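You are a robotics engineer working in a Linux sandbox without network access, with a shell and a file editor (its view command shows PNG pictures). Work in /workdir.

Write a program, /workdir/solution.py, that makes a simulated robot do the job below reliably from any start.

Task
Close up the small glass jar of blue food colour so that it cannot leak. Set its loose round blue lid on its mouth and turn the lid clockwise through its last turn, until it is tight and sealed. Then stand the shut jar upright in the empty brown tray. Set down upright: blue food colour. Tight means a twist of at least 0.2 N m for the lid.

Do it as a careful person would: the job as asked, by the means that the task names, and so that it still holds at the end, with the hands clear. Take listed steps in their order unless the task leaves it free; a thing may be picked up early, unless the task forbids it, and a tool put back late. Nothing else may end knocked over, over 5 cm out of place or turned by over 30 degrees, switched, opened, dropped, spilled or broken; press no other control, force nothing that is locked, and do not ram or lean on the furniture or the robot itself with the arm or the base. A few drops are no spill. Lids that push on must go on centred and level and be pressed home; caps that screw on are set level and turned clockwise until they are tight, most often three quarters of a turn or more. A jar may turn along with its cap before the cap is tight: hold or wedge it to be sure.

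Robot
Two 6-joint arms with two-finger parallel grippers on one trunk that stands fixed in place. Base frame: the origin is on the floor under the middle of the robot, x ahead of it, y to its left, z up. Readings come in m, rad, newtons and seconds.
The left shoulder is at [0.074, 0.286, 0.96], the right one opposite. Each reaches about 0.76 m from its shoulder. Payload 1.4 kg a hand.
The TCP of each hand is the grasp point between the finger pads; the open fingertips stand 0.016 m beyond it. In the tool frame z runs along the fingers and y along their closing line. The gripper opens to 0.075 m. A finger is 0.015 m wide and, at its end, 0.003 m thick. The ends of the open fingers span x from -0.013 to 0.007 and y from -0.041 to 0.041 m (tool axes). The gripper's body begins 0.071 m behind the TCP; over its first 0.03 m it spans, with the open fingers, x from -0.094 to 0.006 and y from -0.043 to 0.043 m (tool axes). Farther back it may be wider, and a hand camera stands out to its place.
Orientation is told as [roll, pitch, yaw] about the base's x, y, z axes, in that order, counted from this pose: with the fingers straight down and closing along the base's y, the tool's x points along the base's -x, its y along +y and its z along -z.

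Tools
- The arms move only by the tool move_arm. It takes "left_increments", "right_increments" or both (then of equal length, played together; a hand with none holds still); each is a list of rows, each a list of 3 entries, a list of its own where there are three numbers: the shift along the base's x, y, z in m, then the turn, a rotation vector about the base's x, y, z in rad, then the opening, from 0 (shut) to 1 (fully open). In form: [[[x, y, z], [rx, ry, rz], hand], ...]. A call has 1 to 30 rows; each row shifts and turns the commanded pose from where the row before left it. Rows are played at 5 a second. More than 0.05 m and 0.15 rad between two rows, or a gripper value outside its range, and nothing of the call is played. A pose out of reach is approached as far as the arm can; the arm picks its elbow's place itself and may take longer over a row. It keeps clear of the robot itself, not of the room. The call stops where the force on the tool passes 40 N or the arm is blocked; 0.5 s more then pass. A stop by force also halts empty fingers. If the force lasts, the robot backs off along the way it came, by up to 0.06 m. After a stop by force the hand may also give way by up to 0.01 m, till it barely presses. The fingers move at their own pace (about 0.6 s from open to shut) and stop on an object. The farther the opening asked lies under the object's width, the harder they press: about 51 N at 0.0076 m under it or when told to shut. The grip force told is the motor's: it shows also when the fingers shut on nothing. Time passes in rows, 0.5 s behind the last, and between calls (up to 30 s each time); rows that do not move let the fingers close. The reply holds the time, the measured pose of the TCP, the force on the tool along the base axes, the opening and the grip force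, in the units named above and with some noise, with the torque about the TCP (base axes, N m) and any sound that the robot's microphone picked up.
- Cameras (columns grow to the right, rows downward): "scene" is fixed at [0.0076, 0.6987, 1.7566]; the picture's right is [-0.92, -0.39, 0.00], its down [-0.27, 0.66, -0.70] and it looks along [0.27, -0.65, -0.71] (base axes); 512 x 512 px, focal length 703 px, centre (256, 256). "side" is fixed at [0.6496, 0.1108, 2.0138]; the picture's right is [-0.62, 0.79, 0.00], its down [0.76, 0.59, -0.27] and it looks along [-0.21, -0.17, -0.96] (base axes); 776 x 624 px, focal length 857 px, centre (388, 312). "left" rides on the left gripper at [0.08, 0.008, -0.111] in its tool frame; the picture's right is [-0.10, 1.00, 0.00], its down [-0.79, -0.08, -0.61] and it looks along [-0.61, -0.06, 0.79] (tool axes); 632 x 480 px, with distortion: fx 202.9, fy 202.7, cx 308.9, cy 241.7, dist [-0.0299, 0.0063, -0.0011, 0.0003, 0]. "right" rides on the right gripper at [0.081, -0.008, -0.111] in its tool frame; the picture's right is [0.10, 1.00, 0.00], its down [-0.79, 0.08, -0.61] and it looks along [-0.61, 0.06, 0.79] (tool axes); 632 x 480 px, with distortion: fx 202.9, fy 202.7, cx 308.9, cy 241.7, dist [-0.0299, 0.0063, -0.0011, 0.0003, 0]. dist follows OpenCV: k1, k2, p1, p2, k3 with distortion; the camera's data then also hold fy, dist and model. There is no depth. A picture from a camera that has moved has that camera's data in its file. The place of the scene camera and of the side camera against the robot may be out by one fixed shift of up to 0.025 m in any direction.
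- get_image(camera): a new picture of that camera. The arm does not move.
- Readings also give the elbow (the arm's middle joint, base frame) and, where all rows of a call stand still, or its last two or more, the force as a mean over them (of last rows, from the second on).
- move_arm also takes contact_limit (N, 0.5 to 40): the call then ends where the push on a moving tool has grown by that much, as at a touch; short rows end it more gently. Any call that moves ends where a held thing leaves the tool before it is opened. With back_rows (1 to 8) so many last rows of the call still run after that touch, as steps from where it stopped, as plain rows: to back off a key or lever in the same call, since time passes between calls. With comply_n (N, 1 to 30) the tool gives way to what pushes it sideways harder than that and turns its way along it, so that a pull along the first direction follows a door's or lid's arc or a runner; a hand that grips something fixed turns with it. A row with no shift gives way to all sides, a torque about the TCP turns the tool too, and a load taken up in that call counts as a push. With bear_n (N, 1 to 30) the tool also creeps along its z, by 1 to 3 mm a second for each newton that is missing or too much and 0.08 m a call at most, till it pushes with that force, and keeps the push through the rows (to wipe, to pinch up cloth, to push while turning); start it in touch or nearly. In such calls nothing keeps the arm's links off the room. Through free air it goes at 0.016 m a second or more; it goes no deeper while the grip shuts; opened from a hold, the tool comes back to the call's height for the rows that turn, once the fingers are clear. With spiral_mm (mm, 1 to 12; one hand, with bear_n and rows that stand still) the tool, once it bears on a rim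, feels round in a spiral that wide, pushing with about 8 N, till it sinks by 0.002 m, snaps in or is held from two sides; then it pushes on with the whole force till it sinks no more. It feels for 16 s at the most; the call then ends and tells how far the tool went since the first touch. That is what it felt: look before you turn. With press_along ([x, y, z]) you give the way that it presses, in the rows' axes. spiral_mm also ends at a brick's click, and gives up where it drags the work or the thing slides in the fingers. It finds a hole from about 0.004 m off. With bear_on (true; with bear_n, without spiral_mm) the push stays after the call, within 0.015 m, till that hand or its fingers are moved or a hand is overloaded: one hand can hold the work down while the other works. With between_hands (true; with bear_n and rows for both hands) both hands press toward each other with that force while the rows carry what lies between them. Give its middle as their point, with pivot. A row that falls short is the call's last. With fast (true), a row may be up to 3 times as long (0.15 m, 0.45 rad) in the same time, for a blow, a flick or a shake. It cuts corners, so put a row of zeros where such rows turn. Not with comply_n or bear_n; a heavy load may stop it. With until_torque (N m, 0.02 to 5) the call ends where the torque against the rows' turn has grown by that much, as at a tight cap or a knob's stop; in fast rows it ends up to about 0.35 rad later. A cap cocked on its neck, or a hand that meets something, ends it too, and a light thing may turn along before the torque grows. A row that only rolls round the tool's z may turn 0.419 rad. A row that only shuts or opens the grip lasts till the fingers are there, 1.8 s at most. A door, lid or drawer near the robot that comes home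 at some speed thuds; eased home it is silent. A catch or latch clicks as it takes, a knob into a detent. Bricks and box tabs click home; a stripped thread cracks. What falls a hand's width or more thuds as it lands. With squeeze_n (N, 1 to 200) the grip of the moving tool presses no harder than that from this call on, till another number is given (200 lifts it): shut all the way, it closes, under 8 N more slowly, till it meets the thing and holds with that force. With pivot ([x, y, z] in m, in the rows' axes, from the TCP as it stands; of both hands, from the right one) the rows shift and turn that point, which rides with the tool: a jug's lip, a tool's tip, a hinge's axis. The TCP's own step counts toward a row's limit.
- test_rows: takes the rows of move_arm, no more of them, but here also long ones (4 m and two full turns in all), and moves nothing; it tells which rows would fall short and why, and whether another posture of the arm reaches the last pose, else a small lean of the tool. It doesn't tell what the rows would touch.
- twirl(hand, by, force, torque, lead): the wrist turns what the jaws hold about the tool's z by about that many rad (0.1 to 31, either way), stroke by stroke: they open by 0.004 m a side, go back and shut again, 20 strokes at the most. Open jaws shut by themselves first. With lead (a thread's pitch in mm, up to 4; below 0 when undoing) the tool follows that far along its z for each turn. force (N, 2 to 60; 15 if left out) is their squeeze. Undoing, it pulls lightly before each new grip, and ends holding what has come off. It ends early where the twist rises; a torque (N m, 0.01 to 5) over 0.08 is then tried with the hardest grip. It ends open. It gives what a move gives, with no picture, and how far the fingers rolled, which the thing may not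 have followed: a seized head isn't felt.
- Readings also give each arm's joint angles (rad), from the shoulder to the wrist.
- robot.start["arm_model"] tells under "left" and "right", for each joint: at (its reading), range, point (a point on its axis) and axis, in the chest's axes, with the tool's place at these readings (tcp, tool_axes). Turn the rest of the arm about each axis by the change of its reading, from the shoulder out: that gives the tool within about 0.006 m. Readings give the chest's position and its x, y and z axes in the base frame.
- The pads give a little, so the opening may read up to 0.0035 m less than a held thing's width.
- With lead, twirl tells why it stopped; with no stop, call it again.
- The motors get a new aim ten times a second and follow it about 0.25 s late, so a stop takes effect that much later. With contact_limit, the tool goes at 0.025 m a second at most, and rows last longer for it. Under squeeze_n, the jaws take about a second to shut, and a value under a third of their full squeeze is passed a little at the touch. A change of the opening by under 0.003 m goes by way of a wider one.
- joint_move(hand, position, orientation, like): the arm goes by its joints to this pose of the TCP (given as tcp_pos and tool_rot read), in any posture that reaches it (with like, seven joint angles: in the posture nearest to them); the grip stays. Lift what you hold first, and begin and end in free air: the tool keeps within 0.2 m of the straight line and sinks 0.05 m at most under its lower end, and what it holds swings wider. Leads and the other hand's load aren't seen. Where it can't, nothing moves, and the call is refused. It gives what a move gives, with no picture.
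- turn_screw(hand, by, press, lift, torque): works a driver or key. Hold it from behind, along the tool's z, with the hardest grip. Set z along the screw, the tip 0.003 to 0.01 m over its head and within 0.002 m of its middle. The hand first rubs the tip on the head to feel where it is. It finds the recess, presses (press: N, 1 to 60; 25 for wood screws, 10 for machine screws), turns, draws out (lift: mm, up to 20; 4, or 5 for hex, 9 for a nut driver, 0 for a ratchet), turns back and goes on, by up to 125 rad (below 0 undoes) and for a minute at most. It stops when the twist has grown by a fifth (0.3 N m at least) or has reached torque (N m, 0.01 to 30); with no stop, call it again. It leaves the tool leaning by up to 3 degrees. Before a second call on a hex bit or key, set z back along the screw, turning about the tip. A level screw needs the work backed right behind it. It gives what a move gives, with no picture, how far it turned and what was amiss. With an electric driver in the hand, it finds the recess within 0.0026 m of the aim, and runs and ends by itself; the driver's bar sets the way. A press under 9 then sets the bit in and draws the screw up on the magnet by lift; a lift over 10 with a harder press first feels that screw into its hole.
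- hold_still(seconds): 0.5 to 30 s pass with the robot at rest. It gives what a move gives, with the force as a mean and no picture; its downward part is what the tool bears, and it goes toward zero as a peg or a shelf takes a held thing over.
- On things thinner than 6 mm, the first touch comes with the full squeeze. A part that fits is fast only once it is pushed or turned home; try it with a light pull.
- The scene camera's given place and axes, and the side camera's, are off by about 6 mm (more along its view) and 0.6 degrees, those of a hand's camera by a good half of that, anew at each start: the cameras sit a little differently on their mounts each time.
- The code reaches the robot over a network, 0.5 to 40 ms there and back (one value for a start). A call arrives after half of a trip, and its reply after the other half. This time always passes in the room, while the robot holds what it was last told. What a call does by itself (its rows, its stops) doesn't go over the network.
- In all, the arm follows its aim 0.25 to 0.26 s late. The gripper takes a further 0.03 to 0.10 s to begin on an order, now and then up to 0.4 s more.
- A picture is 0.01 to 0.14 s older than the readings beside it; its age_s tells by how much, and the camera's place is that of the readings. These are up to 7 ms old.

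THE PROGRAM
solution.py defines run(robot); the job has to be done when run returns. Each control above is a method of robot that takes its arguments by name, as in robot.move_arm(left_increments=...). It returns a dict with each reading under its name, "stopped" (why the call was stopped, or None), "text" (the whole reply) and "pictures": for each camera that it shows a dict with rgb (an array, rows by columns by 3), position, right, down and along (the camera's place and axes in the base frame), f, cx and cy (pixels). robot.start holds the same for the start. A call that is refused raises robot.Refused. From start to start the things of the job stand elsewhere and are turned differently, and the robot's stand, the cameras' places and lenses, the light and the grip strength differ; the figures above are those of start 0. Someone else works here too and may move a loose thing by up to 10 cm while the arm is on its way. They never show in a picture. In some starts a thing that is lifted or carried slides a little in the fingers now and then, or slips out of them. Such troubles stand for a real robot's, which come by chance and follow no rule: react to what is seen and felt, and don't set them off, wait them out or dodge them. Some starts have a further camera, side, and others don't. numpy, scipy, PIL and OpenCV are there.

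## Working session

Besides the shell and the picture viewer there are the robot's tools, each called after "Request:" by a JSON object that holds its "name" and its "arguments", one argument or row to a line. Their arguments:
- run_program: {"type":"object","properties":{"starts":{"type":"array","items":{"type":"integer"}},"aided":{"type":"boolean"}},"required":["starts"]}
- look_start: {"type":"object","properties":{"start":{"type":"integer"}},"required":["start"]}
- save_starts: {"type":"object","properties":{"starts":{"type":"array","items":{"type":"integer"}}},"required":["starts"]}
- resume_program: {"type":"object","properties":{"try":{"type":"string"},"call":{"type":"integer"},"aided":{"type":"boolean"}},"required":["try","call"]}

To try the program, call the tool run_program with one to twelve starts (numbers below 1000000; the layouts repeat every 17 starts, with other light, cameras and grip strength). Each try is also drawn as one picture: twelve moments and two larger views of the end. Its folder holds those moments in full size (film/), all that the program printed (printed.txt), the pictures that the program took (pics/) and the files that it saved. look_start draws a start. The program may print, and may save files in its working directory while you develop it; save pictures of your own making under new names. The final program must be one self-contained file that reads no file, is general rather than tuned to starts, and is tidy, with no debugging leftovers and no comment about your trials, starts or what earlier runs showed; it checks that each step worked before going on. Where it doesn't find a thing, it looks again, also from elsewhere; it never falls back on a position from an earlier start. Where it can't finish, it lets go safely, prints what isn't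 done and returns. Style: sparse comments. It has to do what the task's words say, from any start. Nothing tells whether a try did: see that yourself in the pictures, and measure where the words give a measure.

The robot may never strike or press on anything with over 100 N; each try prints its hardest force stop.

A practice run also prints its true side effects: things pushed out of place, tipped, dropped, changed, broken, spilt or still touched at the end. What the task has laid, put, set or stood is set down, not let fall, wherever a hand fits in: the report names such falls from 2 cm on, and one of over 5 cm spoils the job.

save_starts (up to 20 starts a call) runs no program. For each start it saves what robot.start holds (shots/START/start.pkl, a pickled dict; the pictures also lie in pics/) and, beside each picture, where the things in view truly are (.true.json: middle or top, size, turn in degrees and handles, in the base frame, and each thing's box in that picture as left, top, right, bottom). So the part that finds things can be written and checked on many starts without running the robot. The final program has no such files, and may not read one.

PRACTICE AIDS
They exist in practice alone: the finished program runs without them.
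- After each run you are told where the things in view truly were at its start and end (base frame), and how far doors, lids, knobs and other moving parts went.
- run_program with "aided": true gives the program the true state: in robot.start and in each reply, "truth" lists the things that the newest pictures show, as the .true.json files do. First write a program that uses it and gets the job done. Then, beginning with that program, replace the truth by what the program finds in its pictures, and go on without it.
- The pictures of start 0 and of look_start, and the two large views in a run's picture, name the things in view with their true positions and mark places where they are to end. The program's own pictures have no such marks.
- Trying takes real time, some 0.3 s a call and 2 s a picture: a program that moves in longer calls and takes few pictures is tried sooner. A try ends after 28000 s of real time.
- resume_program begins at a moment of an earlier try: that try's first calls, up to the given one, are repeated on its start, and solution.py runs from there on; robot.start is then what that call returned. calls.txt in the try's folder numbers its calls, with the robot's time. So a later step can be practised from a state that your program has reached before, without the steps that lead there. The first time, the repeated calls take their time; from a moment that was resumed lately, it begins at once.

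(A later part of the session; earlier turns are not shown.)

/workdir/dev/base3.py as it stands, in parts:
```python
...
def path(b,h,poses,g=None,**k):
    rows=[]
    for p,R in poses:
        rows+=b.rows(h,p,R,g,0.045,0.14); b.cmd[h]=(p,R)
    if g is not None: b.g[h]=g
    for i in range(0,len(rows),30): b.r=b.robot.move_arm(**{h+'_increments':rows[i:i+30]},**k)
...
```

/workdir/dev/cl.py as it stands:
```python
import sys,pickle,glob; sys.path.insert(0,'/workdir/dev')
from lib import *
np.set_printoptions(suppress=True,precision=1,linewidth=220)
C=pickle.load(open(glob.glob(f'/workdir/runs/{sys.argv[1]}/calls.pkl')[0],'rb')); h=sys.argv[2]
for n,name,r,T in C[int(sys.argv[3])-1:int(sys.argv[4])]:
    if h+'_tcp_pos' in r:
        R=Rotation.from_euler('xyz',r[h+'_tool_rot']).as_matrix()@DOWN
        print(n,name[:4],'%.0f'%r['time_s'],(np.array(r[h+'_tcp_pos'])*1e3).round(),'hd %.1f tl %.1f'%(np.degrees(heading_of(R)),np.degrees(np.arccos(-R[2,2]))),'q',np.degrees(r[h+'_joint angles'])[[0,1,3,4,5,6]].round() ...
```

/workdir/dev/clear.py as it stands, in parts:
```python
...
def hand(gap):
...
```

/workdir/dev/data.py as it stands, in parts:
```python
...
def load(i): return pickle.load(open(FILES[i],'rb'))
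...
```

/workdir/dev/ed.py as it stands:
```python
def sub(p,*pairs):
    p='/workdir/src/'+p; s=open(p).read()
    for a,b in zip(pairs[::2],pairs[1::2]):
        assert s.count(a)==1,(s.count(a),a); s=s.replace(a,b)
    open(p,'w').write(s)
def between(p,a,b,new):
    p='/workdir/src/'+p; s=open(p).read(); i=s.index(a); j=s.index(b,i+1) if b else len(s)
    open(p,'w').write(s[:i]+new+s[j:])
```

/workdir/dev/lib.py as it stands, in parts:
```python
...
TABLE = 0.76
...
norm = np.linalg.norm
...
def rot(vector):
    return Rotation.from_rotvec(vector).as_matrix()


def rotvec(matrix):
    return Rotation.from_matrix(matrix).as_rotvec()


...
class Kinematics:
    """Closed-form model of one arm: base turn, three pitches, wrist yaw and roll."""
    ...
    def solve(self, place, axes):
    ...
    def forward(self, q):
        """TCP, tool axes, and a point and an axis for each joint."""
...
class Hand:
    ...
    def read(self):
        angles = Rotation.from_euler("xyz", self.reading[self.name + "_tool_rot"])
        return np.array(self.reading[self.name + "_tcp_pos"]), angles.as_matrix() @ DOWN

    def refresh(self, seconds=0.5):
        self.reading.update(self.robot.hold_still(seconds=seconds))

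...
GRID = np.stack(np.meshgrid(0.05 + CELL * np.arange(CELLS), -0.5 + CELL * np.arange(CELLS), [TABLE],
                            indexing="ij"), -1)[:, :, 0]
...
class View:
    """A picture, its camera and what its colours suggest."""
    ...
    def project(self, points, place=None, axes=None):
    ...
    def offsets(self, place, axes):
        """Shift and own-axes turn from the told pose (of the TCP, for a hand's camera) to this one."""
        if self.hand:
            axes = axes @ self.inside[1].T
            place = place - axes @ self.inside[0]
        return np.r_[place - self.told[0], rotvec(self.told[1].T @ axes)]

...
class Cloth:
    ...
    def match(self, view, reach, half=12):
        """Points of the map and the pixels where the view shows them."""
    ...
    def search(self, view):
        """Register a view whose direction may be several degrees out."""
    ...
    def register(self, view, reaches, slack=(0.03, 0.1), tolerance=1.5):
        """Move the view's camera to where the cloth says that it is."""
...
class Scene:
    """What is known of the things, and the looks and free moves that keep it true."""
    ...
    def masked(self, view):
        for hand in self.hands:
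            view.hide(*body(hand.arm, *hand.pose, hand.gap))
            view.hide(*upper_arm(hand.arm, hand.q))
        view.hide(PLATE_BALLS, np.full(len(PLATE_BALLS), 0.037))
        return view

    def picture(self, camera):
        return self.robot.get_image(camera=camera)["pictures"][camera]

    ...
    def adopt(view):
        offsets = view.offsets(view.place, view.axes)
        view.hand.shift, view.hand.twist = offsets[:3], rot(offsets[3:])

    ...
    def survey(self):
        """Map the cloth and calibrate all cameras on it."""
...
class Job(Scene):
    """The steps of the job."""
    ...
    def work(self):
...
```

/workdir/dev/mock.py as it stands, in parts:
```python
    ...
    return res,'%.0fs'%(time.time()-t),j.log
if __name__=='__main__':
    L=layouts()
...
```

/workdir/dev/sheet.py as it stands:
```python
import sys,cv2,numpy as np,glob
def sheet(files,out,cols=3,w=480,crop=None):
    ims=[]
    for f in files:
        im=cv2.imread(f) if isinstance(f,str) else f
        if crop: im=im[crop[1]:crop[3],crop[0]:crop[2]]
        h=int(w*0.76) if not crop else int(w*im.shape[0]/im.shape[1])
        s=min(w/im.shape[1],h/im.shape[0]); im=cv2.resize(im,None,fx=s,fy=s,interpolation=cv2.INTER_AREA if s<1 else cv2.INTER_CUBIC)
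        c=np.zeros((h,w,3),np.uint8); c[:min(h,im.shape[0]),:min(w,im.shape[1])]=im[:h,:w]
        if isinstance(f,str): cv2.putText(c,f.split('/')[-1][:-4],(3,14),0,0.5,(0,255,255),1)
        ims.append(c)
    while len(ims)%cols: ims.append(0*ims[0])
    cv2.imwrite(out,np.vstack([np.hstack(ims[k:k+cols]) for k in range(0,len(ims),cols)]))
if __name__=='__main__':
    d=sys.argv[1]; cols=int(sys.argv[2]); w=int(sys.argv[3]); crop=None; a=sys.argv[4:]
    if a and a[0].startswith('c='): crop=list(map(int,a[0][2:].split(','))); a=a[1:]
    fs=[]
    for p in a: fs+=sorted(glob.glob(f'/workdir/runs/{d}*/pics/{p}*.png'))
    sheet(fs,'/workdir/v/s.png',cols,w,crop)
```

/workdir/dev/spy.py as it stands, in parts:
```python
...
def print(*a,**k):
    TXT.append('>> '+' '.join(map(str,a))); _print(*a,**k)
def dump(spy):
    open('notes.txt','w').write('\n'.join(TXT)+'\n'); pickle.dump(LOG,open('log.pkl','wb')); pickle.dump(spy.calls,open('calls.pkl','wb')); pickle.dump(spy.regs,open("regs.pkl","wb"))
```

```bash
cd /workdir; cut -c1-200 runs/022_start7/notes.txt | head -32; python3 dev/cl.py 022_start7 right 144 160 jar; echo;  python3 dev/cl.py 022_start12 right 268 310 jar tray
```

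```text
28 #22 tray middle=[298. 136. 760.] | J [631 -83 810] y-102 t0 L [ 552 -141  769] y-45 t0
28 #22 find j foot=[634. -80. 760.] worth=0.40 score=0.58 | J [631 -83 810] y-102 t0 L [ 552 -141  769] y-45 t0
28 #22 lid_on t=[632.5 -79.2 842.8] ax[ 2.2 -2.6] f0.71 like=-0.01 | J [631 -83 810] y-102 t0 L [ 552 -141  769] y-45 t0
28 #22 find l foot=[ 555. -139.  760.] worth=0.46 score=0.81 | J [631 -83 810] y-102 t0 L [ 552 -141  769] y-45 t0
28 #22 seating m=(0.94 r+18/36 r+21/36 [634. -80. 860.] 0.12) | J [631 -83 810] y-102 t0 L [ 552 -141  769] y-45 t0
44 #29 confirm jar foot=[634. -80. 760.] worth=0.35 n=1 | J [631 -83 810] y-102 t0 L [ 552 -141  769] y-45 t0
44 #29 confirm lid foot=[ 554. -139.  760.] worth=0.50 n=1 | J [631 -83 810] y-102 t0 L [ 552 -141  769] y-45 t0
47 #33 confirm jar foot=[633. -80. 760.] worth=0.46 n=1 | J [631 -83 810] y-102 t0 L [ 552 -141  769] y-45 t0
47 #33 confirm lid foot=[ 554. -139.  760.] worth=0.47 n=1 | J [631 -83 810] y-102 t0 L [ 552 -141  769] y-45 t0
53 #38 took lid gap=38.00 foot=[ 554. -139.  760.] | J [631 -83 810] y-102 t0 L [ 551 -141  769] y-45 t0
59 #48 confirm jar foot=[634. -80. 760.] worth=0.45 n=1 | J [631 -83 810] y-102 t0 L [607 -93 915] y-42 t0
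59 #48 sight t=[608.5 -90.7 906.8] ax[0.1 0.2] f0.91 was=[610. -90. 906.] gap=38.00 | J [631 -83 810] y-102 t0 L [607 -93 915] y-42 t0
68 #57 confirm jar foot=[634. -80. 760.] worth=0.39 n=2 | J [631 -83 810] y-102 t0 L [632 -83 876] y-42 t0
68 #57 sight t=[635.5 -79.4 867.4] ax[-0.5  0.4] f0.94 was=[634. -80. 868.] gap=38.00 | J [631 -83 810] y-102 t0 L [632 -83 876] y-42 t0
71 #60 probe depth=[ 0.2 -0.6  2. ] | J [631 -83 810] y-102 t0 L [631 -83 871] y-42 t1
71 #61 probe depth=[-0.4  0.1 -1.7] | J [631 -83 810] y-102 t0 L [631 -83 868] y-42 t1
72 #62 probe depth=[-0.5 -1.  -6. ] | J [631 -83 810] y-102 t0 L [630 -83 864] y-42 t1
79 #70 lid_on t=[634.2 -80.  848.7] ax[-0.9  1.4] f0.97 like=1.00 | J [631 -83 810] y-102 t0 L [631 -83 857] y-42 t0
86 #74 capping c=(0 None None) | J [631 -83 810] y-102 t0 L [631 -83 857] y-42 t0
86 #74 shift jar m=(0.29 r+21/48 r+29/48 [434. -94. 760.] 0.01) | J [631 -83 810] y-102 t0 L [631 -83 857] y-42 t0
93 #81 confirm jar foot=[634. -80. 760.] worth=0.45 n=1 | J [631 -83 810] y-102 t0 L [631 -83 857] y-42 t0
96 #85 confirm jar foot=[634. -80. 760.] worth=0.25 n=1 | J [631 -83 810] y-102 t0 L [631 -83 857] y-42 t0
102 #90 took jar gap=42.40 foot=[634. -80. 760.] | J [631 -83 810] y-102 t0 L [631 -83 857] y-42 t0
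107 #97 sight t=[630.6 -81.  768.9] ax[0.7 0.2] f0.86 was=[632. -80. 768.] gap=42.40 | J [629 -84 818] y-102 t1 L [630 -84 866] y-42 t1
111 #100 sight t=[538.5 -87.3 767.9] ax[0.7 0.4] f0.78 was=[538. -88. 768.] gap=42.40 | J [537 -89 818] y-98 t1 L [538 -89 865] y-38 t1
114 #103 sight t=[432.5 -97.4 770.3] ax[0.2 0.3] f0.81 was=[433. -97. 771.] gap=42.40 | J [431 -98 820] y-94 t0 L [431 -98 868] y-34 t0
119 #110 down foot=[439. -93. 759.] | J [437 -95 810] y-94 t2 L [436 -95 858] y-34 t2
125 #118 confirm jar foot=[441. -93. 760.] worth=0.30 n=2 | J [439 -95 810] y-94 t0 L [439 -95 857] y-34 t0
129 #120 capping c=(0.45 r+76/79 l-66/36) | J [439 -95 810] y-94 t0 L [439 -95 857] y-34 t0
134 #127 confirm jar foot=[437. -91. 760.] worth=-0.06 n=1 | J [439 -95 810] y-94 t0 L [439 -95 857] y-34 t0
>> Looking again, as the jar is not where it was.
138 #135 tray middle=[300. 136. 760.] | J [439 -95 810] y-94 t0 L [439 -95 857] y-34 t0
147 move 154 [ 431. -161.  816.] hd 76.4 tl 84.2 q [ -3.  43. 136. -61.  12. -30.] gap 75.0 F [-2. -1.  4.] j[439 -95 810]y-94 t0
148 hold 155 [ 431. -161.  816.] hd 76.4 tl 84.3 q [ -3.  43. 136. -61.  12. -30.] gap 75.0 F [-1.  1.  2.] j[439 -95 810]y-94 t0
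152 move 157 [ 444. -116.  813.] hd 76.9 tl 85.0 q [  4.  48. 133. -74.  19. -19.] gap 75.0 F [-0. -2.  1.] j[440 -90 810]y-102 t0
153 move 158 [ 445. -103.  809.] hd 77.1 tl 84.7 q [  7.  49. 132. -75.  21. -18.] gap 75.0 F [-1. -2.  1.] j[443 -87 810]y-111 t0
154 move 159 [ 446. -104.  809.] hd 76.7 tl 84.3 q [  7.  49. 132. -75.  21. -19.] gap 75.0 F [ 1. -1. -1.] j[443 -87 810]y-112 t0
155 move 160 [ 445. -104.  808.] hd 76.8 tl 84.2 q [  7.  49. 132. -74.  21. -19.] gap 75.0 F [ 0. -2.  1.] j[443 -87 810]y-112 t0
156 move 161 [ 447. -104.  809.] hd 76.8 tl 84.4 q [  7.  49. 131. -74.  21. -19.] gap 37.8 F [ 0. -0. -0.] j[463 -87 811]y-105 t4
157 move 162 [ 447. -104.  809.] hd 76.8 tl 84.4 q [  7.  49. 131. -74.  21. -19.] gap 37.8 F [ 1. -0.  1.] j[463 -87 811]y-105 t4
159 move 166 [ 448. -104.  809.] hd 76.7 tl 84.4 q [  7.  49. 131. -75.  21. -19.] gap 37.7 F [ 0.  1. -0.] j[463 -87 811]y-105 t4
160 hold 167 [ 448. -104.  809.] hd 76.7 tl 84.4 q [  7.  49. 132. -75.  21. -19.] gap 37.7 F [ 0. -0.  0.] j[463 -87 811]y-105 t4

268 move 276 [437. -97. 852.] hd 27.9 tl 48.7 q [ 29.  16. 131. -15.  91.   0.] gap 41.4 F [ 3.  2. -4.] j[441 -97 842]y160 t1 t[358 159 768]y39 t0
269 hold 277 [437. -97. 852.] hd 27.9 tl 48.8 q [ 29.  16. 131. -15.  91.   0.] gap 41.4 F [ 0.  1. -5.] j[441 -97 843]y160 t1 t[358 159 768]y39 t0
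271 move 279 [414. -38. 852.] hd 34.9 tl 48.6 q [ 37.  18. 127. -14.  92.   1.] gap 41.4 F [-5. -3. -2.] j[418 -41 841]y169 t1 t[358 159 768]y39 t0
272 hold 280 [414. -38. 852.] hd 34.8 tl 48.6 q [ 37.  18. 127. -14.  92.   1.] gap 41.4 F [-3. -2. -0.] j[418 -41 841]y169 t1 t[358 159 768]y39 t0
276 move 282 [386.  71. 862.] hd 46.5 tl 50.3 q [ 50.  25. 114. -10.  93.   1.] gap 38.4 F [-3. -6.  0.] j[393  59 812]y-171 t8 t[333 216 768]y33 t0
277 hold 283 [386.  71. 862.] hd 46.6 tl 50.3 q [ 50.  25. 114. -10.  93.   1.] gap 38.4 F [-2. -4.  0.] j[393  60 812]y-171 t8 t[333 216 768]y33 t0
279 hold 285 [386.  71. 862.] hd 46.6 tl 50.3 q [ 50.  25. 114. -10.  93.   1.] gap 38.4 F [-2. -4.  0.] j[393  60 812]y-171 t8 t[333 216 768]y33 t0
280 hold 286 [386.  71. 862.] hd 46.7 tl 50.3 q [ 50.  25. 114. -10.  93.   1.] gap 38.4 F [-2. -5.  1.] j[393  60 812]y-171 t8 t[333 216 768]y33 t0
281 hold 287 [386.  71. 862.] hd 46.7 tl 50.3 q [ 50.  25. 114. -10.  93.   1.] gap 38.4 F [-0. -4. -1.] j[392  60 812]y-171 t8 t[333 216 768]y33 t0
285 move 289 [385.  70. 892.] hd 46.8 tl 49.7 q [ 50.  22. 111.  -3.  93.   1.] gap 38.4 F [ 4.  4. -4.] j[390  58 840]y-171 t7 t[333 217 768]y33 t0
286 move 291 [347. 109. 898.] hd 47.1 tl 49.4 q [ 57.  23. 108.   0.  97.   6.] gap 38.4 F [-0. -3. -1.] j[351  98 847]y-170 t6 t[333 217 768]y33 t0
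287 move 292 [346. 110. 897.] hd 47.3 tl 49.6 q [ 57.  23. 108.  -0.  97.   6.] gap 38.4 F [3. 2. 0.] j[352  99 846]y-170 t6 t[333 217 768]y33 t0
288 move 293 [347. 109. 894.] hd 47.2 tl 49.6 q [ 57.  23. 109.  -1.  97.   6.] gap 38.4 F [ 1. -0.  0.] j[351  98 842]y-170 t6 t[333 217 768]y33 t0
289 move 293 [347. 110. 890.] hd 47.2 tl 49.6 q [ 57.  24. 109.  -2.  97.   6.] gap 38.4 F [0. 1. 1.] j[351  99 839]y-170 t6 t[333 217 768]y33 t0
290 move 294 [346. 109. 887.] hd 47.3 tl 49.6 q [ 57.  24. 109.  -3.  97.   6.] gap 38.4 F [2. 2. 0.] j[351  98 835]y-170 t6 t[333 217 768]y33 t0
291 move 295 [347. 109. 884.] hd 47.0 tl 49.5 q [ 57.  24. 109.  -3.  97.   6.] gap 38.4 F [ 0.  0. -0.] j[351  99 832]y-170 t6 t[333 217 768]y33 t0
292 move 296 [347. 110. 881.] hd 47.2 tl 49.6 q [ 57.  25. 110.  -4.  97.   6.] gap 38.4 F [ 1. -0.  0.] j[352  99 830]y-170 t6 t[333 217 768]y33 t0
293 move 296 [347. 109. 878.] hd 47.1 tl 49.5 q [ 57.  25. 110.  -4.  97.   6.] gap 38.4 F [-1. -1.  1.] j[351  99 826]y-170 t6 t[333 217 768]y33 t0
294 move 297 [348. 110. 876.] hd 47.1 tl 49.7 q [ 57.  25. 110.  -5.  97.   6.] gap 38.4 F [1. 2. 0.] j[352  99 824]y-170 t6 t[333 217 768]y33 t0
295 move 298 [347. 110. 873.] hd 47.1 tl 49.5 q [ 57.  26. 110.  -5.  97.   6.] gap 38.4 F [-0.  0.  0.] j[351  99 821]y-170 t6 t[333 217 768]y33 t0
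296 move 298 [347. 110. 869.] hd 47.1 tl 49.6 q [ 57.  26. 111.  -6.  97.   6.] gap 38.4 F [2. 0. 0.] j[351  99 818]y-170 t6 t[333 217 768]y33 t0
297 move 299 [348. 110. 866.] hd 47.2 tl 49.6 q [ 57.  27. 111.  -7.  97.   6.] gap 38.4 F [1. 2. 1.] j[352 100 815]y-170 t6 t[333 217 768]y33 t0
298 move 300 [348. 112. 866.] hd 47.1 tl 50.0 q [ 57.  27. 111.  -7.  97.   6.] gap 38.4 F [ 0. -0.  1.] j[353 101 814]y-170 t6 t[333 217 768]y33 t0
299 move 300 [349. 113. 866.] hd 47.1 tl 50.7 q [ 57.  27. 111.  -8.  97.   6.] gap 38.4 F [-1. -0.  2.] j[354 103 814]y-170 t6 t[333 217 768]y33 t0
300 move 301 [350. 114. 866.] hd 47.1 tl 51.1 q [ 57.  27. 112.  -9.  97.   6.] gap 38.4 F [-3. -3.  1.] j[355 104 814]y-170 t6 t[333 217 768]y33 t0
301 move 302 [350. 114. 866.] hd 47.1 tl 51.2 q [ 57.  27. 112.  -9.  97.   6.] gap 38.4 F [ 0.  1. -1.] j[355 104 814]y-170 t6 t[333 217 768]y33 t0
302 move 303 [350. 114. 866.] hd 47.1 tl 51.2 q [ 57.  27. 111.  -9.  97.   6.] gap 46.5 F [ 1.  0. -1.] j[359 105 814]y-172 t3 t[333 217 768]y33 t0
303 move 304 [350. 114. 866.] hd 47.1 tl 51.2 q [ 57.  27. 111.  -9.  97.   6.] gap 75.0 F [ 1.  1. -1.] j[360 103 813]y-172 t0 t[333 217 768]y33 t0
304 move 306 [314.  77. 931.] hd 47.3 tl 52.0 q [ 58.  10. 119.   0.  98.   7.] gap 75.0 F [4. 4. 0.] j[360 103 813]y-172 t0 t[333 217 768]y33 t0
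305 hold 307 [314.  76. 931.] hd 47.3 tl 51.9 q [ 58.  10. 119.   0.  98.   7.] gap 75.0 F [ 2.  2. -0.] j[360 103 813]y-172 t0 t[333 217 768]y33 t0
307 hold 308 [314.  76. 931.] hd 47.3 tl 51.9 q [ 58.  10. 119.   0.  98.   7.] gap 75.0 F [3. 4. 0.] j[360 103 813]y-172 t0 t[333 217 768]y33 t0
```

View /workdir/runs/022_start7/film.png

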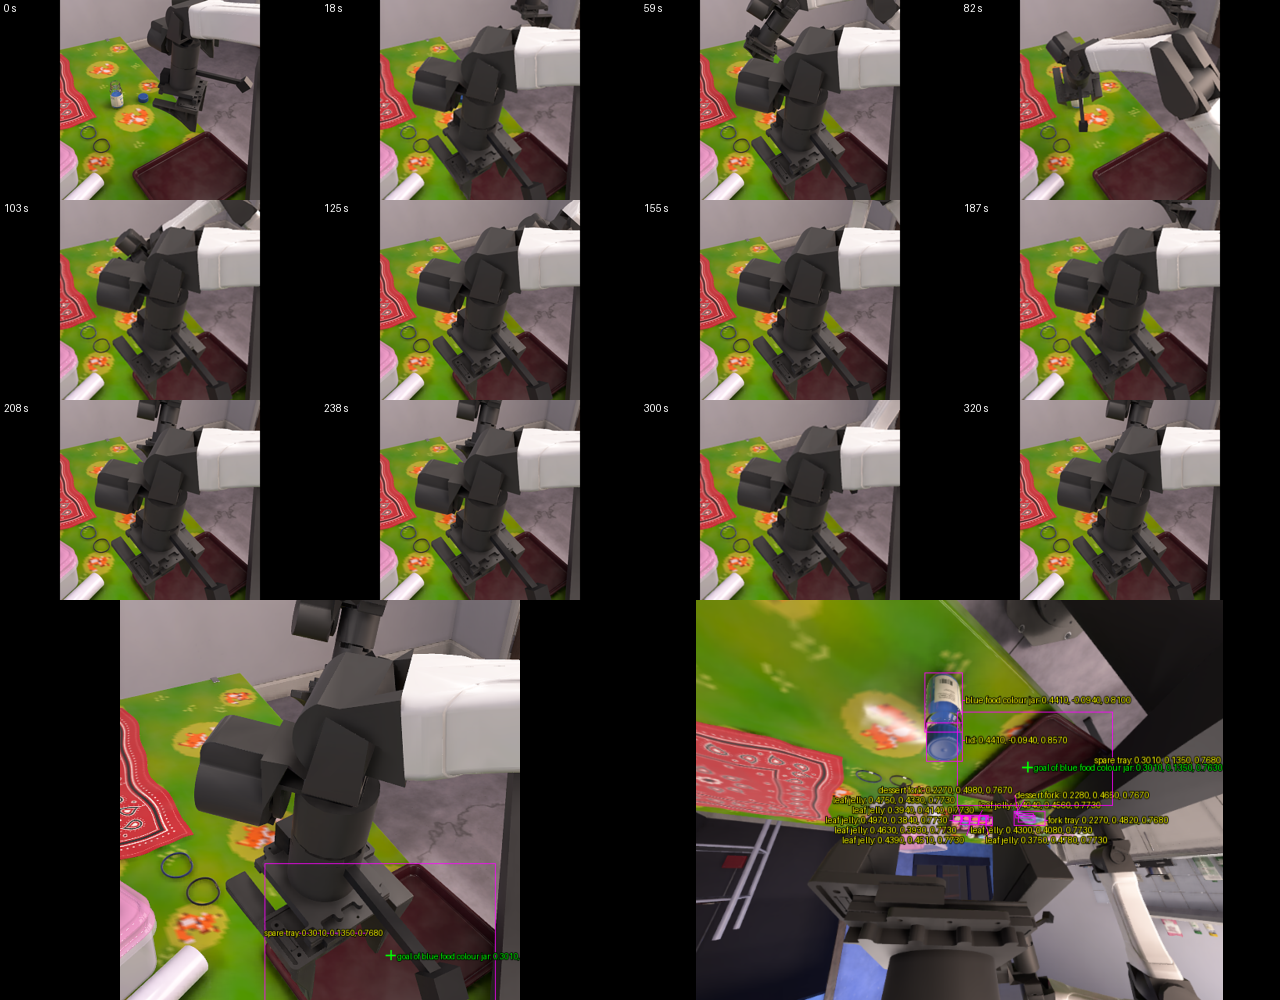

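```bash
cd /workdir; ls runs/022_start7 runs/022_start7/pics | head -40; ls runs/022_start7/pics | wc -l; head -30 runs/022_start7/calls.txt | cut -c1-200; cat runs/022_start7/pics/$(ls runs/022_start7/pics | grep right.json | tail -1); ls shots | head -50; ls dev
```

```text
runs/022_start7:
calls.pkl
calls.txt
film
film.png
log.pkl
notes.txt
pics
printed.txt
regs.pkl
solution.py

runs/022_start7/pics:
000_left.json
000_left.png
000_right.json
000_right.png
000_scene.json
000_scene.png
000_side.json
000_side.png
004_scene.json
004_scene.png
005_side.json
005_side.png
007_right.json
007_right.png
010_right.json
010_right.png
014_right.json
014_right.png
018_left.json
018_left.png
021_left.json
021_left.png
025_left.json
025_left.png
032_right.json
032_right.png
033_scene.json
198
1 2.8 s move_arm
2 6.2 s move_arm
3 6.2 s get_image
4 6.2 s get_image
5 7.2 s hold_still
6 7.3 s get_image
7 9.6 s move_arm
8 10.6 s hold_still
9 10.6 s get_image
10 12.6 s move_arm
11 13.6 s hold_still
12 13.6 s get_image
13 16.9 s move_arm
14 18.0 s hold_still
15 18.0 s get_image
16 20.3 s move_arm
17 21.3 s hold_still
18 21.3 s get_image
19 23.4 s move_arm
20 24.4 s hold_still
21 24.4 s get_image
22 27.8 s move_arm
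23 39.6 s move_arm
24 39.6 s test_rows
25 42.5 s move_arm
26 43.6 s hold_still
27 43.6 s get_image
28 43.7 s get_image
29 43.7 s get_image
30 43.8 s test_rows
{"position": [0.4157, -0.2228, 1.0015], "right": [-0.9895, 0.1143, -0.0885], "down": [-0.0394, 0.3758, 0.9259], "along": [0.139, 0.9197, -0.3673], "f": 202.9, "cx": 308.9, "cy": 241.7, "fy": 202.7, "dist": [-0.0299, 0.0063, -0.0011, 0.0003, 0], "model": "radial", "age_s": 0.041}0
1
10
11
12
13
14
15
16
2
3
4
5
6
7
8
9
a.py
bare.py
base.py
base2.py
base3.py
cal1.py
cal2.py
cal3.py
chk.py
cl.py
clear.py
data.py
e.py
ed.py
edge.py
fing.py
kin.py
lib.py
mk.sh
mock.py
n.sh
ortho.py
ov.py
p.sh
r1.py
r2.py
r3.py
r4.py
reach.py
s.py
sheet.py
spy.py
survey_run.py
t1.py
t10.py
t11.py
t2.py
t3.py
t4.py
t5.py
t6.py
t7.py
t8.py
t9.py
vis.py
```

```bash
cd /workdir; cat > dev/rp.py <<'E'
"""Replay of a recorded run: robot that returns the recorded replies."""
import sys,pickle,glob,json,os; sys.path.insert(0,'/workdir/dev')
import numpy as np
from PIL import Image
class End(Exception): pass
class Replay:
    class Refused(Exception): pass
    def __init__(s,run,stop=10**9):
        s.d=glob.glob(f'/workdir/runs/{run}')[0]; s.C=pickle.load(open(s.d+'/calls.pkl','rb')); s.n=0; s.stop=stop; s.T={}; s.t=0
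        if os.path.exists(s.d+'/start.pkl'): s.start=pickle.load(open(s.d+'/start.pkl','rb'))
        else: s.start=pickle.load(open('/workdir/shots/%s/start.pkl'%s.d.split('start')[-1],'rb'))
        s.start['pictures']={f.split('_')[-1][:-4]:s.pic(f) for f in sorted(glob.glob(s.d+'/pics/000_*.png'))}
    def pic(s,f):
        p=json.load(open(f[:-3]+'json')); p['rgb']=np.array(Image.open(f).convert('RGB')); return p
    def __getattr__(s,name):
        def f(**k):
            if s.n>=min(s.stop,len(s.C)): raise End()
            n,nm,r,T=s.C[s.n]; s.n+=1
            if nm!=name: raise End('diverged at %d: %s vs %s'%(n,name,nm))
            r=dict(r); r['text']=''; s.T=T; s.t=r.get('time_s',s.t)
            if name=='get_image': r['pictures']={k['camera']:s.pic(s.d+'/pics/%03d_%s.png'%(n+1,k['camera']))}
            return r
        return f
E
cat > dev/t12.py <<'E'
from rp import *
import ov
from lib import *
import lib
np.set_printoptions(suppress=True,precision=1,linewidth=200)
R=Replay(sys.argv[1],int(sys.argv[2])); j=Job(R); V={}
def look(self,hand,register=True):
    hand.refresh()
    view = self.masked(View(self.picture(hand.name), hand)); how=''
    if register:
        a=self.cloth.register(view, (8, 4), (0.0015, 0.006)); b=a or self.cloth.search(view)
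        if b: self.adopt(view)
        how='reg' if a else 'search' if b else 'NONE'
        f,px=self.cloth.match(view,4); e=norm(view.project(GRID[tuple(self.cloth.marks[f].T)])-px,axis=1) if len(f) else np.zeros(1)
        print(R.n,hand.name,how,len(f),'%.2f'%np.median(e),'shift',hand.shift*1e3,'twist',np.degrees(rotvec(hand.twist)),'q',np.degrees(hand.q).round())
    V[R.n]=view
    return view
Scene.look=look
try: j.work()
except End as e: print(e)
print({k:v is not None for k,v in j.fixed.items()},[h.mount*1e3 for h in j.hands],len(j.cloth.views))
for v in j.cloth.views: o=v.offsets(v.place,v.axes); print(v.hand and v.hand.name,o[:3]*1e3,np.degrees(o[3:]))
pickle.dump((j.cloth,V),open('/tmp/state.pkl','wb')) if 0 else None
E
OMP_NUM_THREADS=1 python3 dev/t12.py 022_start7 165
```

```text
Traceback (most recent call last):
  File "/workdir/dev/t12.py", line 19, in <module>
    try: j.work()
         ~~~~~~^^
  File "/workdir/dev/lib.py", line 1661, in work
    self.found = self.identify(self.survey())
                               ~~~~~~~~~~~^^
  File "/workdir/dev/lib.py", line 1196, in survey
    shots[hand].append(self.look(hand, register=False))
                       ~~~~~~~~~^^^^^^^^^^^^^^^^^^^^^^
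  File "/workdir/dev/t12.py", line 9, in look
    view = self.masked(View(self.picture(hand.name), hand)); how=''
                            ~~~~~~~~~~~~^^^^^^^^^^^
  File "/workdir/dev/lib.py", line 1156, in picture
    return self.robot.get_image(camera=camera)["pictures"][camera]
           ~~~~~~~~~~~~~~~~~~~~^^^^^^^^^^^^^^^
  File "/workdir/dev/rp.py", line 21, in f
    if name=='get_image': r['pictures']={k['camera']:s.pic(s.d+'/pics/%03d_%s.png'%(n+1,k['camera']))}
                                                     ~~~~~^^^^^^^^^^^^^^^^^^^^^^^^^^^^^^^^^^^^^^^^^^^
  File "/workdir/dev/rp.py", line 14, in pic
    p=json.load(open(f[:-3]+'json')); p['rgb']=np.array(Image.open(f).convert('RGB')); return p
                ~~~~^^^^^^^^^^^^^^^
FileNotFoundError: [Errno 2] No such file or directory: '/workdir/runs/022_start7/pics/013_right.json'
```

```bash
cd /workdir; cat > dev/e.py <<'E'
from ed import *
s=open('/workdir/dev/rp.py').read()
s=s.replace("s.pic(s.d+'/pics/%03d_%s.png'%(n+1,k['camera']))","s.pic(s.P.pop(0))")
s=s.replace("    def pic(s,f):","        s.P=[f for f in sorted(glob.glob(s.d+'/pics/*.png'),key=lambda f:int(os.path.basename(f).split('_')[0])) if '/000_' not in f]\n    def pic(s,f):")
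open('/workdir/dev/rp.py','w').write(s)
E
python3 dev/e.py; OMP_NUM_THREADS=1 python3 dev/t12.py 022_start7 165
```

```text
27 right reg 43 0.39 shift [  1.1  -8.8 -12.1] twist [-0.6  5.7  3.2] q [ 20. -55.  58. -33.   2.  -3.]
33 right reg 33 0.23 shift [  1.6  -6.6 -16.8] twist [-0.7  5.8  3. ] q [ 20. -63.  94. -73.   1.  -2.]
46 right reg 40 0.44 shift [  2.7  -8.3 -17.6] twist [-0.5  5.8  3.2] q [ 22. -45.  45. -41.   1.  -2.]
55 right reg 37 0.45 shift [  1.7  -8.4 -18.8] twist [-0.6  6.   3.2] q [ 22. -36.  36. -42.   1.  -2.]
57 left reg 24 0.27 shift [ 3.   6.9 -0.5] twist [-1.1  0.4  1. ] q [-24. -43.  50. -42.  22.  26.]
68 right reg 38 0.31 shift [  1.8  -7.2 -18.5] twist [-0.6  5.9  3.1] q [ 22. -47.  42. -35.   1.  -2.]
70 left reg 24 0.23 shift [ 3.1  6.9 -0.5] twist [-1.1  0.4  1. ] q [-24. -43.  50. -42.  22.  26.]
79 right reg 36 0.34 shift [  2.   -8.4 -18.2] twist [-0.6  5.8  3.2] q [ 22. -41.  35. -36.   1.  -2.]
85 right reg 35 0.58 shift [  4.7  -6.7 -22.5] twist [-0.9  5.9  3. ] q [ 22. -55.  81. -80.   2.  -2.]
97 right reg 31 0.80 shift [  4.7  -7.4 -24.4] twist [-0.9  6.1  3.1] q [ 22. -43.  69. -80.   2.  -2.]
100 right reg 21 0.40 shift [  5.1  -9.4 -23.2] twist [-0.8  6.1  3.2] q [ 26. -58.  98. -93.   2.  -3.]
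103 right reg 14 0.58 shift [  5.8 -12.1 -22.8] twist [-0.8  5.9  3.1] q [  32.  -75.  124. -102.    3.   -2.]
116 right reg 29 0.40 shift [  6.7 -12.2 -22.5] twist [-0.7  5.7  2.9] q [ 32. -95. 131. -93.   4.  -1.]
125 right reg 17 1.38 shift [ -7.    2.  -22.3] twist [-0.4  5.7  3.7] q [ 23. -70.  76. -26. -24. -52.]
Looking again, as the jar is not where it was.
131 right reg 19 0.87 shift [ -7.1   2.1 -22.2] twist [-0.4  5.7  3.8] q [ 23. -70.  76. -26. -24. -52.]
133 left reg 29 0.35 shift [-3.   5.9  1.5] twist [-0.5 -0.5  0.9] q [  3. -89.  85.  -1.   6.  37.]
142 right reg 20 0.94 shift [ -7.4   2.7 -21.5] twist [-0.5  5.5  4. ] q [ 21. -67.  72. -24. -25. -55.]
149 right NONE 0 0.00 shift [ -7.4   2.7 -21.5] twist [-0.5  5.5  4. ] q [  -3.  -47.  122. -137.  -78.  -30.]
161 left reg 24 0.32 shift [ 3.1  4.9 -0.3] twist [-0.8  0.4  1.1] q [-42. -53.  60. -40.  14.  18.]
Looking again, as the lid is not on the jar.

{'scene': True, 'side': True} [array([2.2, 2.5, 6.4]), array([-3.3, -1. , -1. ])] 8
None [ 4.4 17.4  0.8] [-0.1 -0.2 -0.5]
None [-1.5 21.6  0.6] [-0.3 -0.1 -0.7]
right [-0.5 -0.9 -2.3] [-3.5  3.6  3.7]
right [ 0.1 -9.8 -6.1] [-0.7  5.5  3.7]
right [  0.2 -12.4 -12.8] [-1.4  5.8  4.3]
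left [-1.8  5.1  2.7] [-0.6 -0.2  0.9]
left [-1.   4.4  2.3] [-0.6 -0.1  0.7]
left [2.5 5.2 0.4] [-1.1  0.2  0.9]
```

```bash
cd /workdir; cat > dev/t13.py <<'E'
from rp import *
from lib import *
np.set_printoptions(suppress=True,precision=1,linewidth=200)
for run in sys.argv[1:]:
    R=Replay(run); j=Job(R); j.survey(); D=[]
    def rec(v,n,q,T,gap):
        f,px=j.cloth.match(v,4); P=GRID[tuple(j.cloth.marks[f].T)]; e=norm(v.project(P)-px,axis=1)
        D.append(dict(n=n,hand=v.hand.name,q=q,told=v.told,inside=v.inside,place=v.place,axes=v.axes,P=P,px=px,e=np.median(e),T=T,gap=gap,cam=(v.focal,v.centre,v.dist)))
    for v in j.cloth.views:
        if v.hand: rec(v,0,v.hand.arm.solve(*v.told),None,0.075)
    H={h.name:h for h in j.hands}; rd=j.hands[0].reading
    for n,nm,r,T in R.C[R.n:]:
        if nm=='get_image':
            f=R.P.pop(0); c=f.split('_')[-1][:-4]
            if c in H:
                v=j.masked(View(R.pic(f),H[c]))
                if v.place[2]>TABLE+0.03 and j.cloth.search(v) and j.cloth.register(v,(4,4)):
                    j.adopt(v); rec(v,n,H[c].q,T,H[c].gap)
        elif nm!='test_rows': rd.update(r)
    pickle.dump((D,{k:vars(h.arm) for k,h in H.items()}),open('/tmp/cal_%s.pkl'%run,'wb')); print(run,len(D),flush=True)
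E
export OMP_NUM_THREADS=1; (python3 dev/t13.py 022_start7 022_start2 022_start6 022_start8 021_start1 021_start3 & python3 dev/t13.py 022_start9 022_start10 022_start11 022_start12 021_start4 021_start5; wait) 2>&1 | tail -20
```

```text
022_start9 28
022_start7 43
022_start10 29
022_start2 31
022_start11 30
022_start6 36
022_start12 35
022_start8 32
021_start4 37
021_start1 35
021_start5 30
021_start3 32
```

```bash
cd /workdir; cat > dev/t14.py <<'E'
import sys,pickle,glob; sys.path.insert(0,'/workdir/dev')
from lib import *
np.set_printoptions(suppress=True,precision=1,linewidth=200)
def load(f):
    D,A=pickle.load(open(f,'rb')); arms={}
    for k,a in A.items(): arms[k]=Kinematics.__new__(Kinematics); vars(arms[k]).update(a)
    for d in D:
        d['Ra']=d['axes']@d['inside'][1].T; d['pa']=d['place']-d['Ra']@d['inside'][0]
    return D,arms
if __name__=='__main__':
  for f in sorted(glob.glob('/tmp/cal_*')):
    D,arms=load(f)
    for hand in arms:
        E=[d for d in D if d['hand']==hand and len(d['P'])>=12 and d['e']<0.8]; arm=arms[hand]
        def res(x):
            out=[]
            for d in E:
                p,R=arm.forward(d['q']+x[:6])[:2]; p=rot([0,0,0])@p+x[9:12]+R@x[12:15]; R=R@rot(x[6:9])
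                out.append(np.r_[(d['pa']-p)*1e3,np.degrees(rotvec(R.T@d['Ra']))])
            return np.array(out)
        x=least_squares(lambda x:np.r_[(res(x)/np.repeat([1.5,0.3],3)).ravel(),x[:6]/0.05,x[6:9]/0.008,x[9:12]/0.01,x[12:15]/0.003],np.zeros(15),loss='soft_l1',x_scale=0.01).x
        r=res(x); print(f[9:-4],hand[0],len(E),'dq',np.degrees(x[:6]),'cam',np.degrees(x[6:9]),'map',x[9:12]*1e3,'tool',x[12:]*1e3,'rms',np.sqrt((r**2).mean(0)),'max',np.abs(r).max(0))
        if len(sys.argv)>1 and sys.argv[1] in f:
            for d,e in zip(E,r): print('    ',d['n'],len(d['P']),'%.2f'%d['e'],np.degrees(d['q']).round(),e,'gap %.0f'%(d['gap']*1e3))
E
OMP_NUM_THREADS=1 python3 dev/t14.py 022_start7
```

```text
021_start1 r 23 dq [-0.6  0.6 -0.3  0.7 -2.   1.3] cam [0.3 0.1 0. ] map [ 2.1 -3.8  0.3] tool [ 1.3  0.1 -0.8] rms [2.8 1.2 1.  0.1 0.3 0.1] max [12.8  3.7  2.5  0.3  1.2  0.3]
021_start1 l 10 dq [ 0.1 -0.4  2.5 -1.2 -0.1  1.1] cam [ 0.2 -0.6 -0. ] map [5.6 0.1 1.9] tool [ 0.6  1.7 -7.1] rms [0.7 1.5 0.4 0.2 0.4 0.1] max [1.8 3.6 0.9 0.4 0.8 0.2]
021_start3 r 23 dq [ 0.   0.2  0.3 -0.3 -0.4  1.1] cam [0.3 0.  0. ] map [ 3.6 -1.8  2.7] tool [ 1.5  0.3 -0.6] rms [0.6 0.9 0.7 0.1 0.2 0.1] max [2.  1.8 2.4 0.3 0.5 0.5]
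021_start3 l 8 dq [ 0.7  0.1  0.  -1.3  0.   2.1] cam [-0.5 -0.   0.1] map [-6.  -3.2  0.3] tool [ 0.6 -1.4 -1.1] rms [0.4 0.5 0.3 0.1 0.3 0.1] max [1.1 1.1 0.8 0.2 0.6 0.1]
021_start4 r 28 dq [-0.   0.2 -0.1  0.7  0.7 -2.2] cam [ 0.6  0.2 -0.1] map [ 1.2  1.2 -1.3] tool [-0.   0.3 -0.9] rms [1.8 1.  1.9 0.2 0.3 0.2] max [9.  3.2 8.1 0.4 1.2 0.4]
021_start4 l 9 dq [-0.3  0.2 -0.   0.3 -1.7  0.7] cam [-0.1  0.2  0. ] map [-0.1 -2.2  0.9] tool [0.4 1.  0.7] rms [0.6 0.9 0.9 0.3 0.3 0.1] max [1.2 1.7 1.7 0.5 0.6 0.1]
021_start5 r 23 dq [-0.4  0.7  0.2  0.7 -1.2  4. ] cam [0.4 0.1 0.1] map [ 6.8 -5.3  5.8] tool [2.9 0.2 0.6] rms [1.  1.  1.4 0.2 0.2 0.1] max [2.9 1.9 3.6 0.5 0.6 0.3]
021_start5 l 7 dq [ 0.4  0.6 -0.4  0.9  0.4  0.4] cam [-0.   0.1 -0. ] map [2.9 2.3 4.1] tool [ 0.4  0.8 -0.1] rms [0.7 0.6 0.5 0.2 0.2 0.2] max [1.2 1.2 1.  0.4 0.3 0.3]
022_start10 r 20 dq [-1.   0.8 -0.8 -2.9  0.6 -2. ] cam [ 0.3 -0.1 -0. ] map [-19.8   2.7   2.7] tool [-0.1 -0.4 -2.1] rms [1.  1.  1.4 0.2 0.2 0.1] max [3.4 2.7 3.6 0.5 0.5 0.2]
022_start10 l 8 dq [-0.6  0.8 -0.8  7.  -2.  -0.1] cam [ 0.   0.2 -0. ] map [25.4 -4.8 -5.5] tool [1.3 0.6 0.3] rms [0.8 0.7 0.8 0.1 0.4 0.1] max [1.6 1.4 1.2 0.2 0.8 0.3]
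022_start11 r 21 dq [ 0.3 -0.1  0.2  4.3 -1.3  4.2] cam [ 0.2 -0.1  0.1] map [22.9 -4.6 -2.6] tool [ 3.1 -0.6 -0.9] rms [0.9 1.1 1.5 0.3 0.3 0.2] max [3.3 3.2 4.  0.9 0.7 0.6]
022_start11 l 7 dq [ 0.3  0.2  0.1 -0.2 -1.4 -2.6] cam [-0.2 -0.1 -0. ] map [-1.3  2.3  1.4] tool [-0.9 -0.2 -0.3] rms [0.2 0.4 0.5 0.1 0.3 0.1] max [0.3 0.9 1.  0.3 0.5 0.1]
022_start12 r 24 dq [-0.2  0.2 -0.3  1.7 -0.8  0.4] cam [ 0.3 -0.3 -0. ] map [ 9.7 -3.6 -1.4] tool [ 1.3  1.8 -1.8] rms [0.7 1.1 1.2 0.2 0.3 0.2] max [2.2 2.2 3.3 0.4 0.5 0.8]
022_start12 l 8 dq [ 1.   0.8 -0.2 -0.5  1.3  0.4] cam [-0.1  0.  -0. ] map [-4.5  1.5  4.6] tool [-0.5  0.6  0.7] rms [0.4 0.9 1.1 0.2 0.5 0.1] max [0.7 1.6 1.6 0.4 0.6 0.1]
022_start2 r 23 dq [ 0.4 -0.1  0.4  2.1  1.6 -4.7] cam [ 0.5 -0.1 -0.1] map [ 8.8  6.1 -2. ] tool [ 0.5 -0.4 -1. ] rms [0.6 0.9 1.6 0.2 0.3 0.2] max [1.5 2.4 6.1 0.3 0.5 0.3]
022_start2 l 8 dq [ 0.5 -0.1  0.2 -0.6  0.4  1.1] cam [0.1 0.  0. ] map [-4.5  1.5 -0.3] tool [ 0.3 -1.3 -0.9] rms [0.4 0.3 0.4 0.2 0.4 0.1] max [0.8 0.4 0.7 0.4 0.7 0.1]
022_start6 r 26 dq [-0.2  0.1 -0.4 -0.2  0.8  0.1] cam [ 0.1  0.2 -0. ] map [-3.6  1.2 -0.4] tool [ 1.4  0.3 -0.5] rms [0.5 0.6 0.8 0.2 0.2 0.1] max [1.1 1.5 2.9 0.6 0.5 0.3]
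022_start6 l 8 dq [-0.3  0.1 -0.   2.6 -0.6 -1.7] cam [-0.3  0.1 -0.1] map [10.   1.1 -1.7] tool [-1.8  0.7  0.6] rms [0.4 0.6 0.8 0.2 0.3 0.1] max [0.8 1.3 1.4 0.3 0.4 0.3]
022_start7 r 29 dq [ 0.5  0.  -0.1  5.7 -0.2  3.7] cam [0.1 0.2 0.1] map [25.  -6.7 -6.4] tool [ 0.1 -1.2 -1. ] rms [0.5 0.8 1.  0.2 0.3 0.2] max [1.4 2.6 1.8 0.5 1.  0.3]
     0 28 0.40 [ -4. -88.  84.  -1.  -5. -38.] [-0.6  0.2  0.6  0.  -1.  -0.1] gap 75
     0 47 0.16 [ 22. -68.  60. -10.  -2.  -6.] [ 0.2  0.9  1.1 -0.  -0.4  0.2] gap 75
     0 43 0.32 [ 29. -46.  34. -18.  -9. -15.] [-0.4  0.4 -0.4  0.3  0.1  0.1] gap 75
     27 43 0.33 [ 20. -55.  58. -33.   2.  -3.] [ 0.8 -0.   0.9 -0.1 -0.1 -0. ] gap 75
     33 34 0.29 [ 20. -63.  94. -73.   1.  -2.] [-0.5  1.4  0.3 -0.2  0.  -0.3] gap 75
     46 40 0.32 [ 22. -45.  45. -41.   1.  -2.] [ 0.7 -0.4 -0.7  0.  -0.2 -0.1] gap 38
     55 37 0.44 [ 22. -36.  36. -42.   1.  -2.] [-0.2 -0.6 -1.8 -0.   0.  -0.1] gap 38
     68 38 0.32 [ 22. -47.  42. -35.   1.  -2.] [-0.   1.3 -1.8 -0.  -0.1 -0.2] gap 75
     79 36 0.34 [ 22. -41.  35. -36.   1.  -2.] [ 0.2 -0.4 -1.  -0.1 -0.1 -0.2] gap 75
     85 35 0.57 [ 22. -55.  81. -80.   2.  -2.] [ 0.2  0.7 -1.1 -0.2  0.1 -0.3] gap 75
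     100 20 0.41 [ 26. -58.  98. -93.   2.  -3.] [ 0.4 -0.7 -1.3 -0.2  0.6 -0.3] gap 42
     103 14 0.27 [  32.  -75.  124. -102.    3.   -2.] [ 0.5 -1.8 -1.3 -0.4 -0.  -0.2] gap 42
     116 29 0.38 [ 32. -95. 131. -93.   4.  -1.] [-0.4 -0.9 -0.4 -0.2 -0.4 -0.2] gap 75
     125 37 0.46 [ 23. -70.  76. -26. -24. -52.] [-0.3  0.3  0.   0.2  0.   0.2] gap 75
     131 37 0.45 [ 23. -70.  76. -26. -24. -52.] [-0.3  0.2  0.4  0.2  0.1  0.2] gap 75
     142 38 0.51 [ 21. -67.  72. -24. -25. -55.] [-0.4  0.3  0.6  0.2  0.1  0.3] gap 75
     184 40 0.53 [ 21. -63.  65. -22. -24. -55.] [-0.1  0.2  0.5  0.2  0.2  0.3] gap 75
     190 37 0.45 [ 21. -63.  65. -22. -24. -55.] [ 0.2 -0.1  0.6  0.1  0.1  0.3] gap 75
     201 35 0.45 [ 21. -63.  67. -23. -24. -55.] [ 0.2 -0.1  1.3  0.1  0.1  0.3] gap 75
     207 35 0.43 [ 21. -63.  67. -23. -24. -55.] [ 0.2 -0.2  1.2  0.1  0.1  0.3] gap 75
     218 36 0.48 [ 21. -62.  67. -24. -24. -55.] [0.1 0.2 0.8 0.1 0.1 0.3] gap 75
     224 38 0.46 [ 21. -62.  67. -24. -24. -55.] [-0.2  0.6  0.7  0.2  0.1  0.2] gap 75
     235 36 0.45 [ 21. -62.  67. -24. -24. -55.] [-0.4  0.6  0.9  0.3  0.2  0.2] gap 75
     277 41 0.25 [ 29. -64.  73. -39.   2.  -4.] [ 0.4  0.2  0.1 -0.  -0.2 -0. ] gap 75
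     284 29 0.36 [ 30. -78. 118. -92.   3.  -2.] [-0.5 -0.2  0.6 -0.1 -0.  -0.3] gap 75
     295 15 0.50 [ 30. -66. 110. -98.   3.  -2.] [ 1.4 -2.6 -1.8 -0.5 -0.1 -0.3] gap 42
     298 14 0.37 [  32.  -75.  123. -102.    3.   -1.] [ 0.1 -0.9 -1.3 -0.2  0.  -0.1] gap 42
     311 31 0.50 [ 32. -94. 131. -93.   4.  -1.] [ 0.  -0.8 -0.3 -0.3 -0.2 -0.3] gap 75
     320 39 0.49 [ 24. -69.  75. -26. -24. -51.] [-0.9  0.9  0.3  0.4  0.1  0.2] gap 75
022_start7 l 13 dq [ 0.9  0.8 -0.7  0.1  0.2  1.9] cam [-0.6 -0.   0. ] map [-6.9  1.   5.4] tool [-0.4  1.7  3.6] rms [0.6 1.4 1.2 0.3 0.5 0.1] max [1.3 2.9 3.  0.5 0.9 0.3]
     0 28 0.48 [  3. -88.  84.  -2.   5.  38.] [ 0.4 -1.7  1.5 -0.2 -0.2 -0. ] gap 75
     0 36 0.20 [-22. -68.  59.  -9.   2.   6.] [-1.3 -2.9  2.3 -0.  -0.3 -0.3] gap 75
     0 33 0.15 [-29. -45.  32. -17.   9.  15.] [ 0.1 -2.2  1.3 -0.3  0.1 -0.2] gap 75
     57 24 0.23 [-24. -43.  50. -42.  22.  26.] [ 1.   0.   0.1 -0.1  0.3 -0.1] gap 75
     70 24 0.26 [-24. -43.  50. -42.  22.  26.] [ 1.  -0.1  0.3 -0.1  0.4 -0.1] gap 75
     133 30 0.44 [  3. -89.  85.  -1.   6.  37.] [ 0.2  2.6 -3.   0.5 -0.9  0.1] gap 75
     161 23 0.21 [-42. -53.  60. -40.  14.  18.] [-0.6  0.4  0.4 -0.   0.4 -0. ] gap 75
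     173 25 0.18 [-42. -53.  60. -40.  14.  18.] [-0.9 -0.2 -0.6 -0.2  0.4  0.1] gap 75
     192 28 0.44 [  4. -89.  85.  -2.   6.  38.] [-0.1  1.5 -0.4  0.4 -0.7  0.1] gap 75
     209 28 0.37 [  4. -89.  85.  -2.   6.  38.] [-0.1  1.  -0.6  0.3 -0.6  0.1] gap 75
     226 28 0.35 [  4. -89.  85.  -2.   6.  38.] [-0.2  0.8 -0.4  0.3 -0.6  0.1] gap 75
     254 22 0.25 [-40. -50.  56. -39.  13.  18.] [ 0.3  0.  -0.3 -0.1  0.3 -0. ] gap 75
     266 25 0.24 [-40. -50.  56. -39.  13.  18.] [-0.1 -0.4 -0.4 -0.2  0.4  0.1] gap 75
022_start8 r 21 dq [-0.3  0.1  0.3 -3.5  0.8  1.9] cam [0.7 0.1 0. ] map [-13.9  -0.3   1.1] tool [ 0.2  0.8 -2. ] rms [1.3 1.  2.3 0.2 0.3 0.2] max [4.  2.4 9.6 0.5 0.8 0.5]
022_start8 l 8 dq [ 0.6  0.4 -0.2 -0.6  1.   0.7] cam [-0.2 -0.2  0. ] map [-2.7 -1.2 -0.3] tool [-1.3 -1.2  0.4] rms [0.4 0.7 0.6 0.2 0.3 0.1] max [0.7 1.9 1.2 0.3 0.4 0.2]
022_start9 r 20 dq [ 0.5 -0.   0.4 -0.6  2.3 -2.1] cam [ 0.6  0.  -0.1] map [0.4 4.  0.4] tool [ 0.7  1.2 -1.7] rms [0.4 0.7 0.9 0.2 0.2 0.1] max [0.8 1.3 1.9 0.3 0.5 0.3]
022_start9 l 7 dq [ 0.4  0.5 -0.4 -0.3 -0.5  1.1] cam [-0.6 -0.   0.1] map [-2.9 -2.9 -1.4] tool [-0.2 -1.8 -1.7] rms [0.7 0.3 0.2 0.1 0.3 0.1] max [1.2 0.5 0.3 0.2 0.6 0.2]
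```

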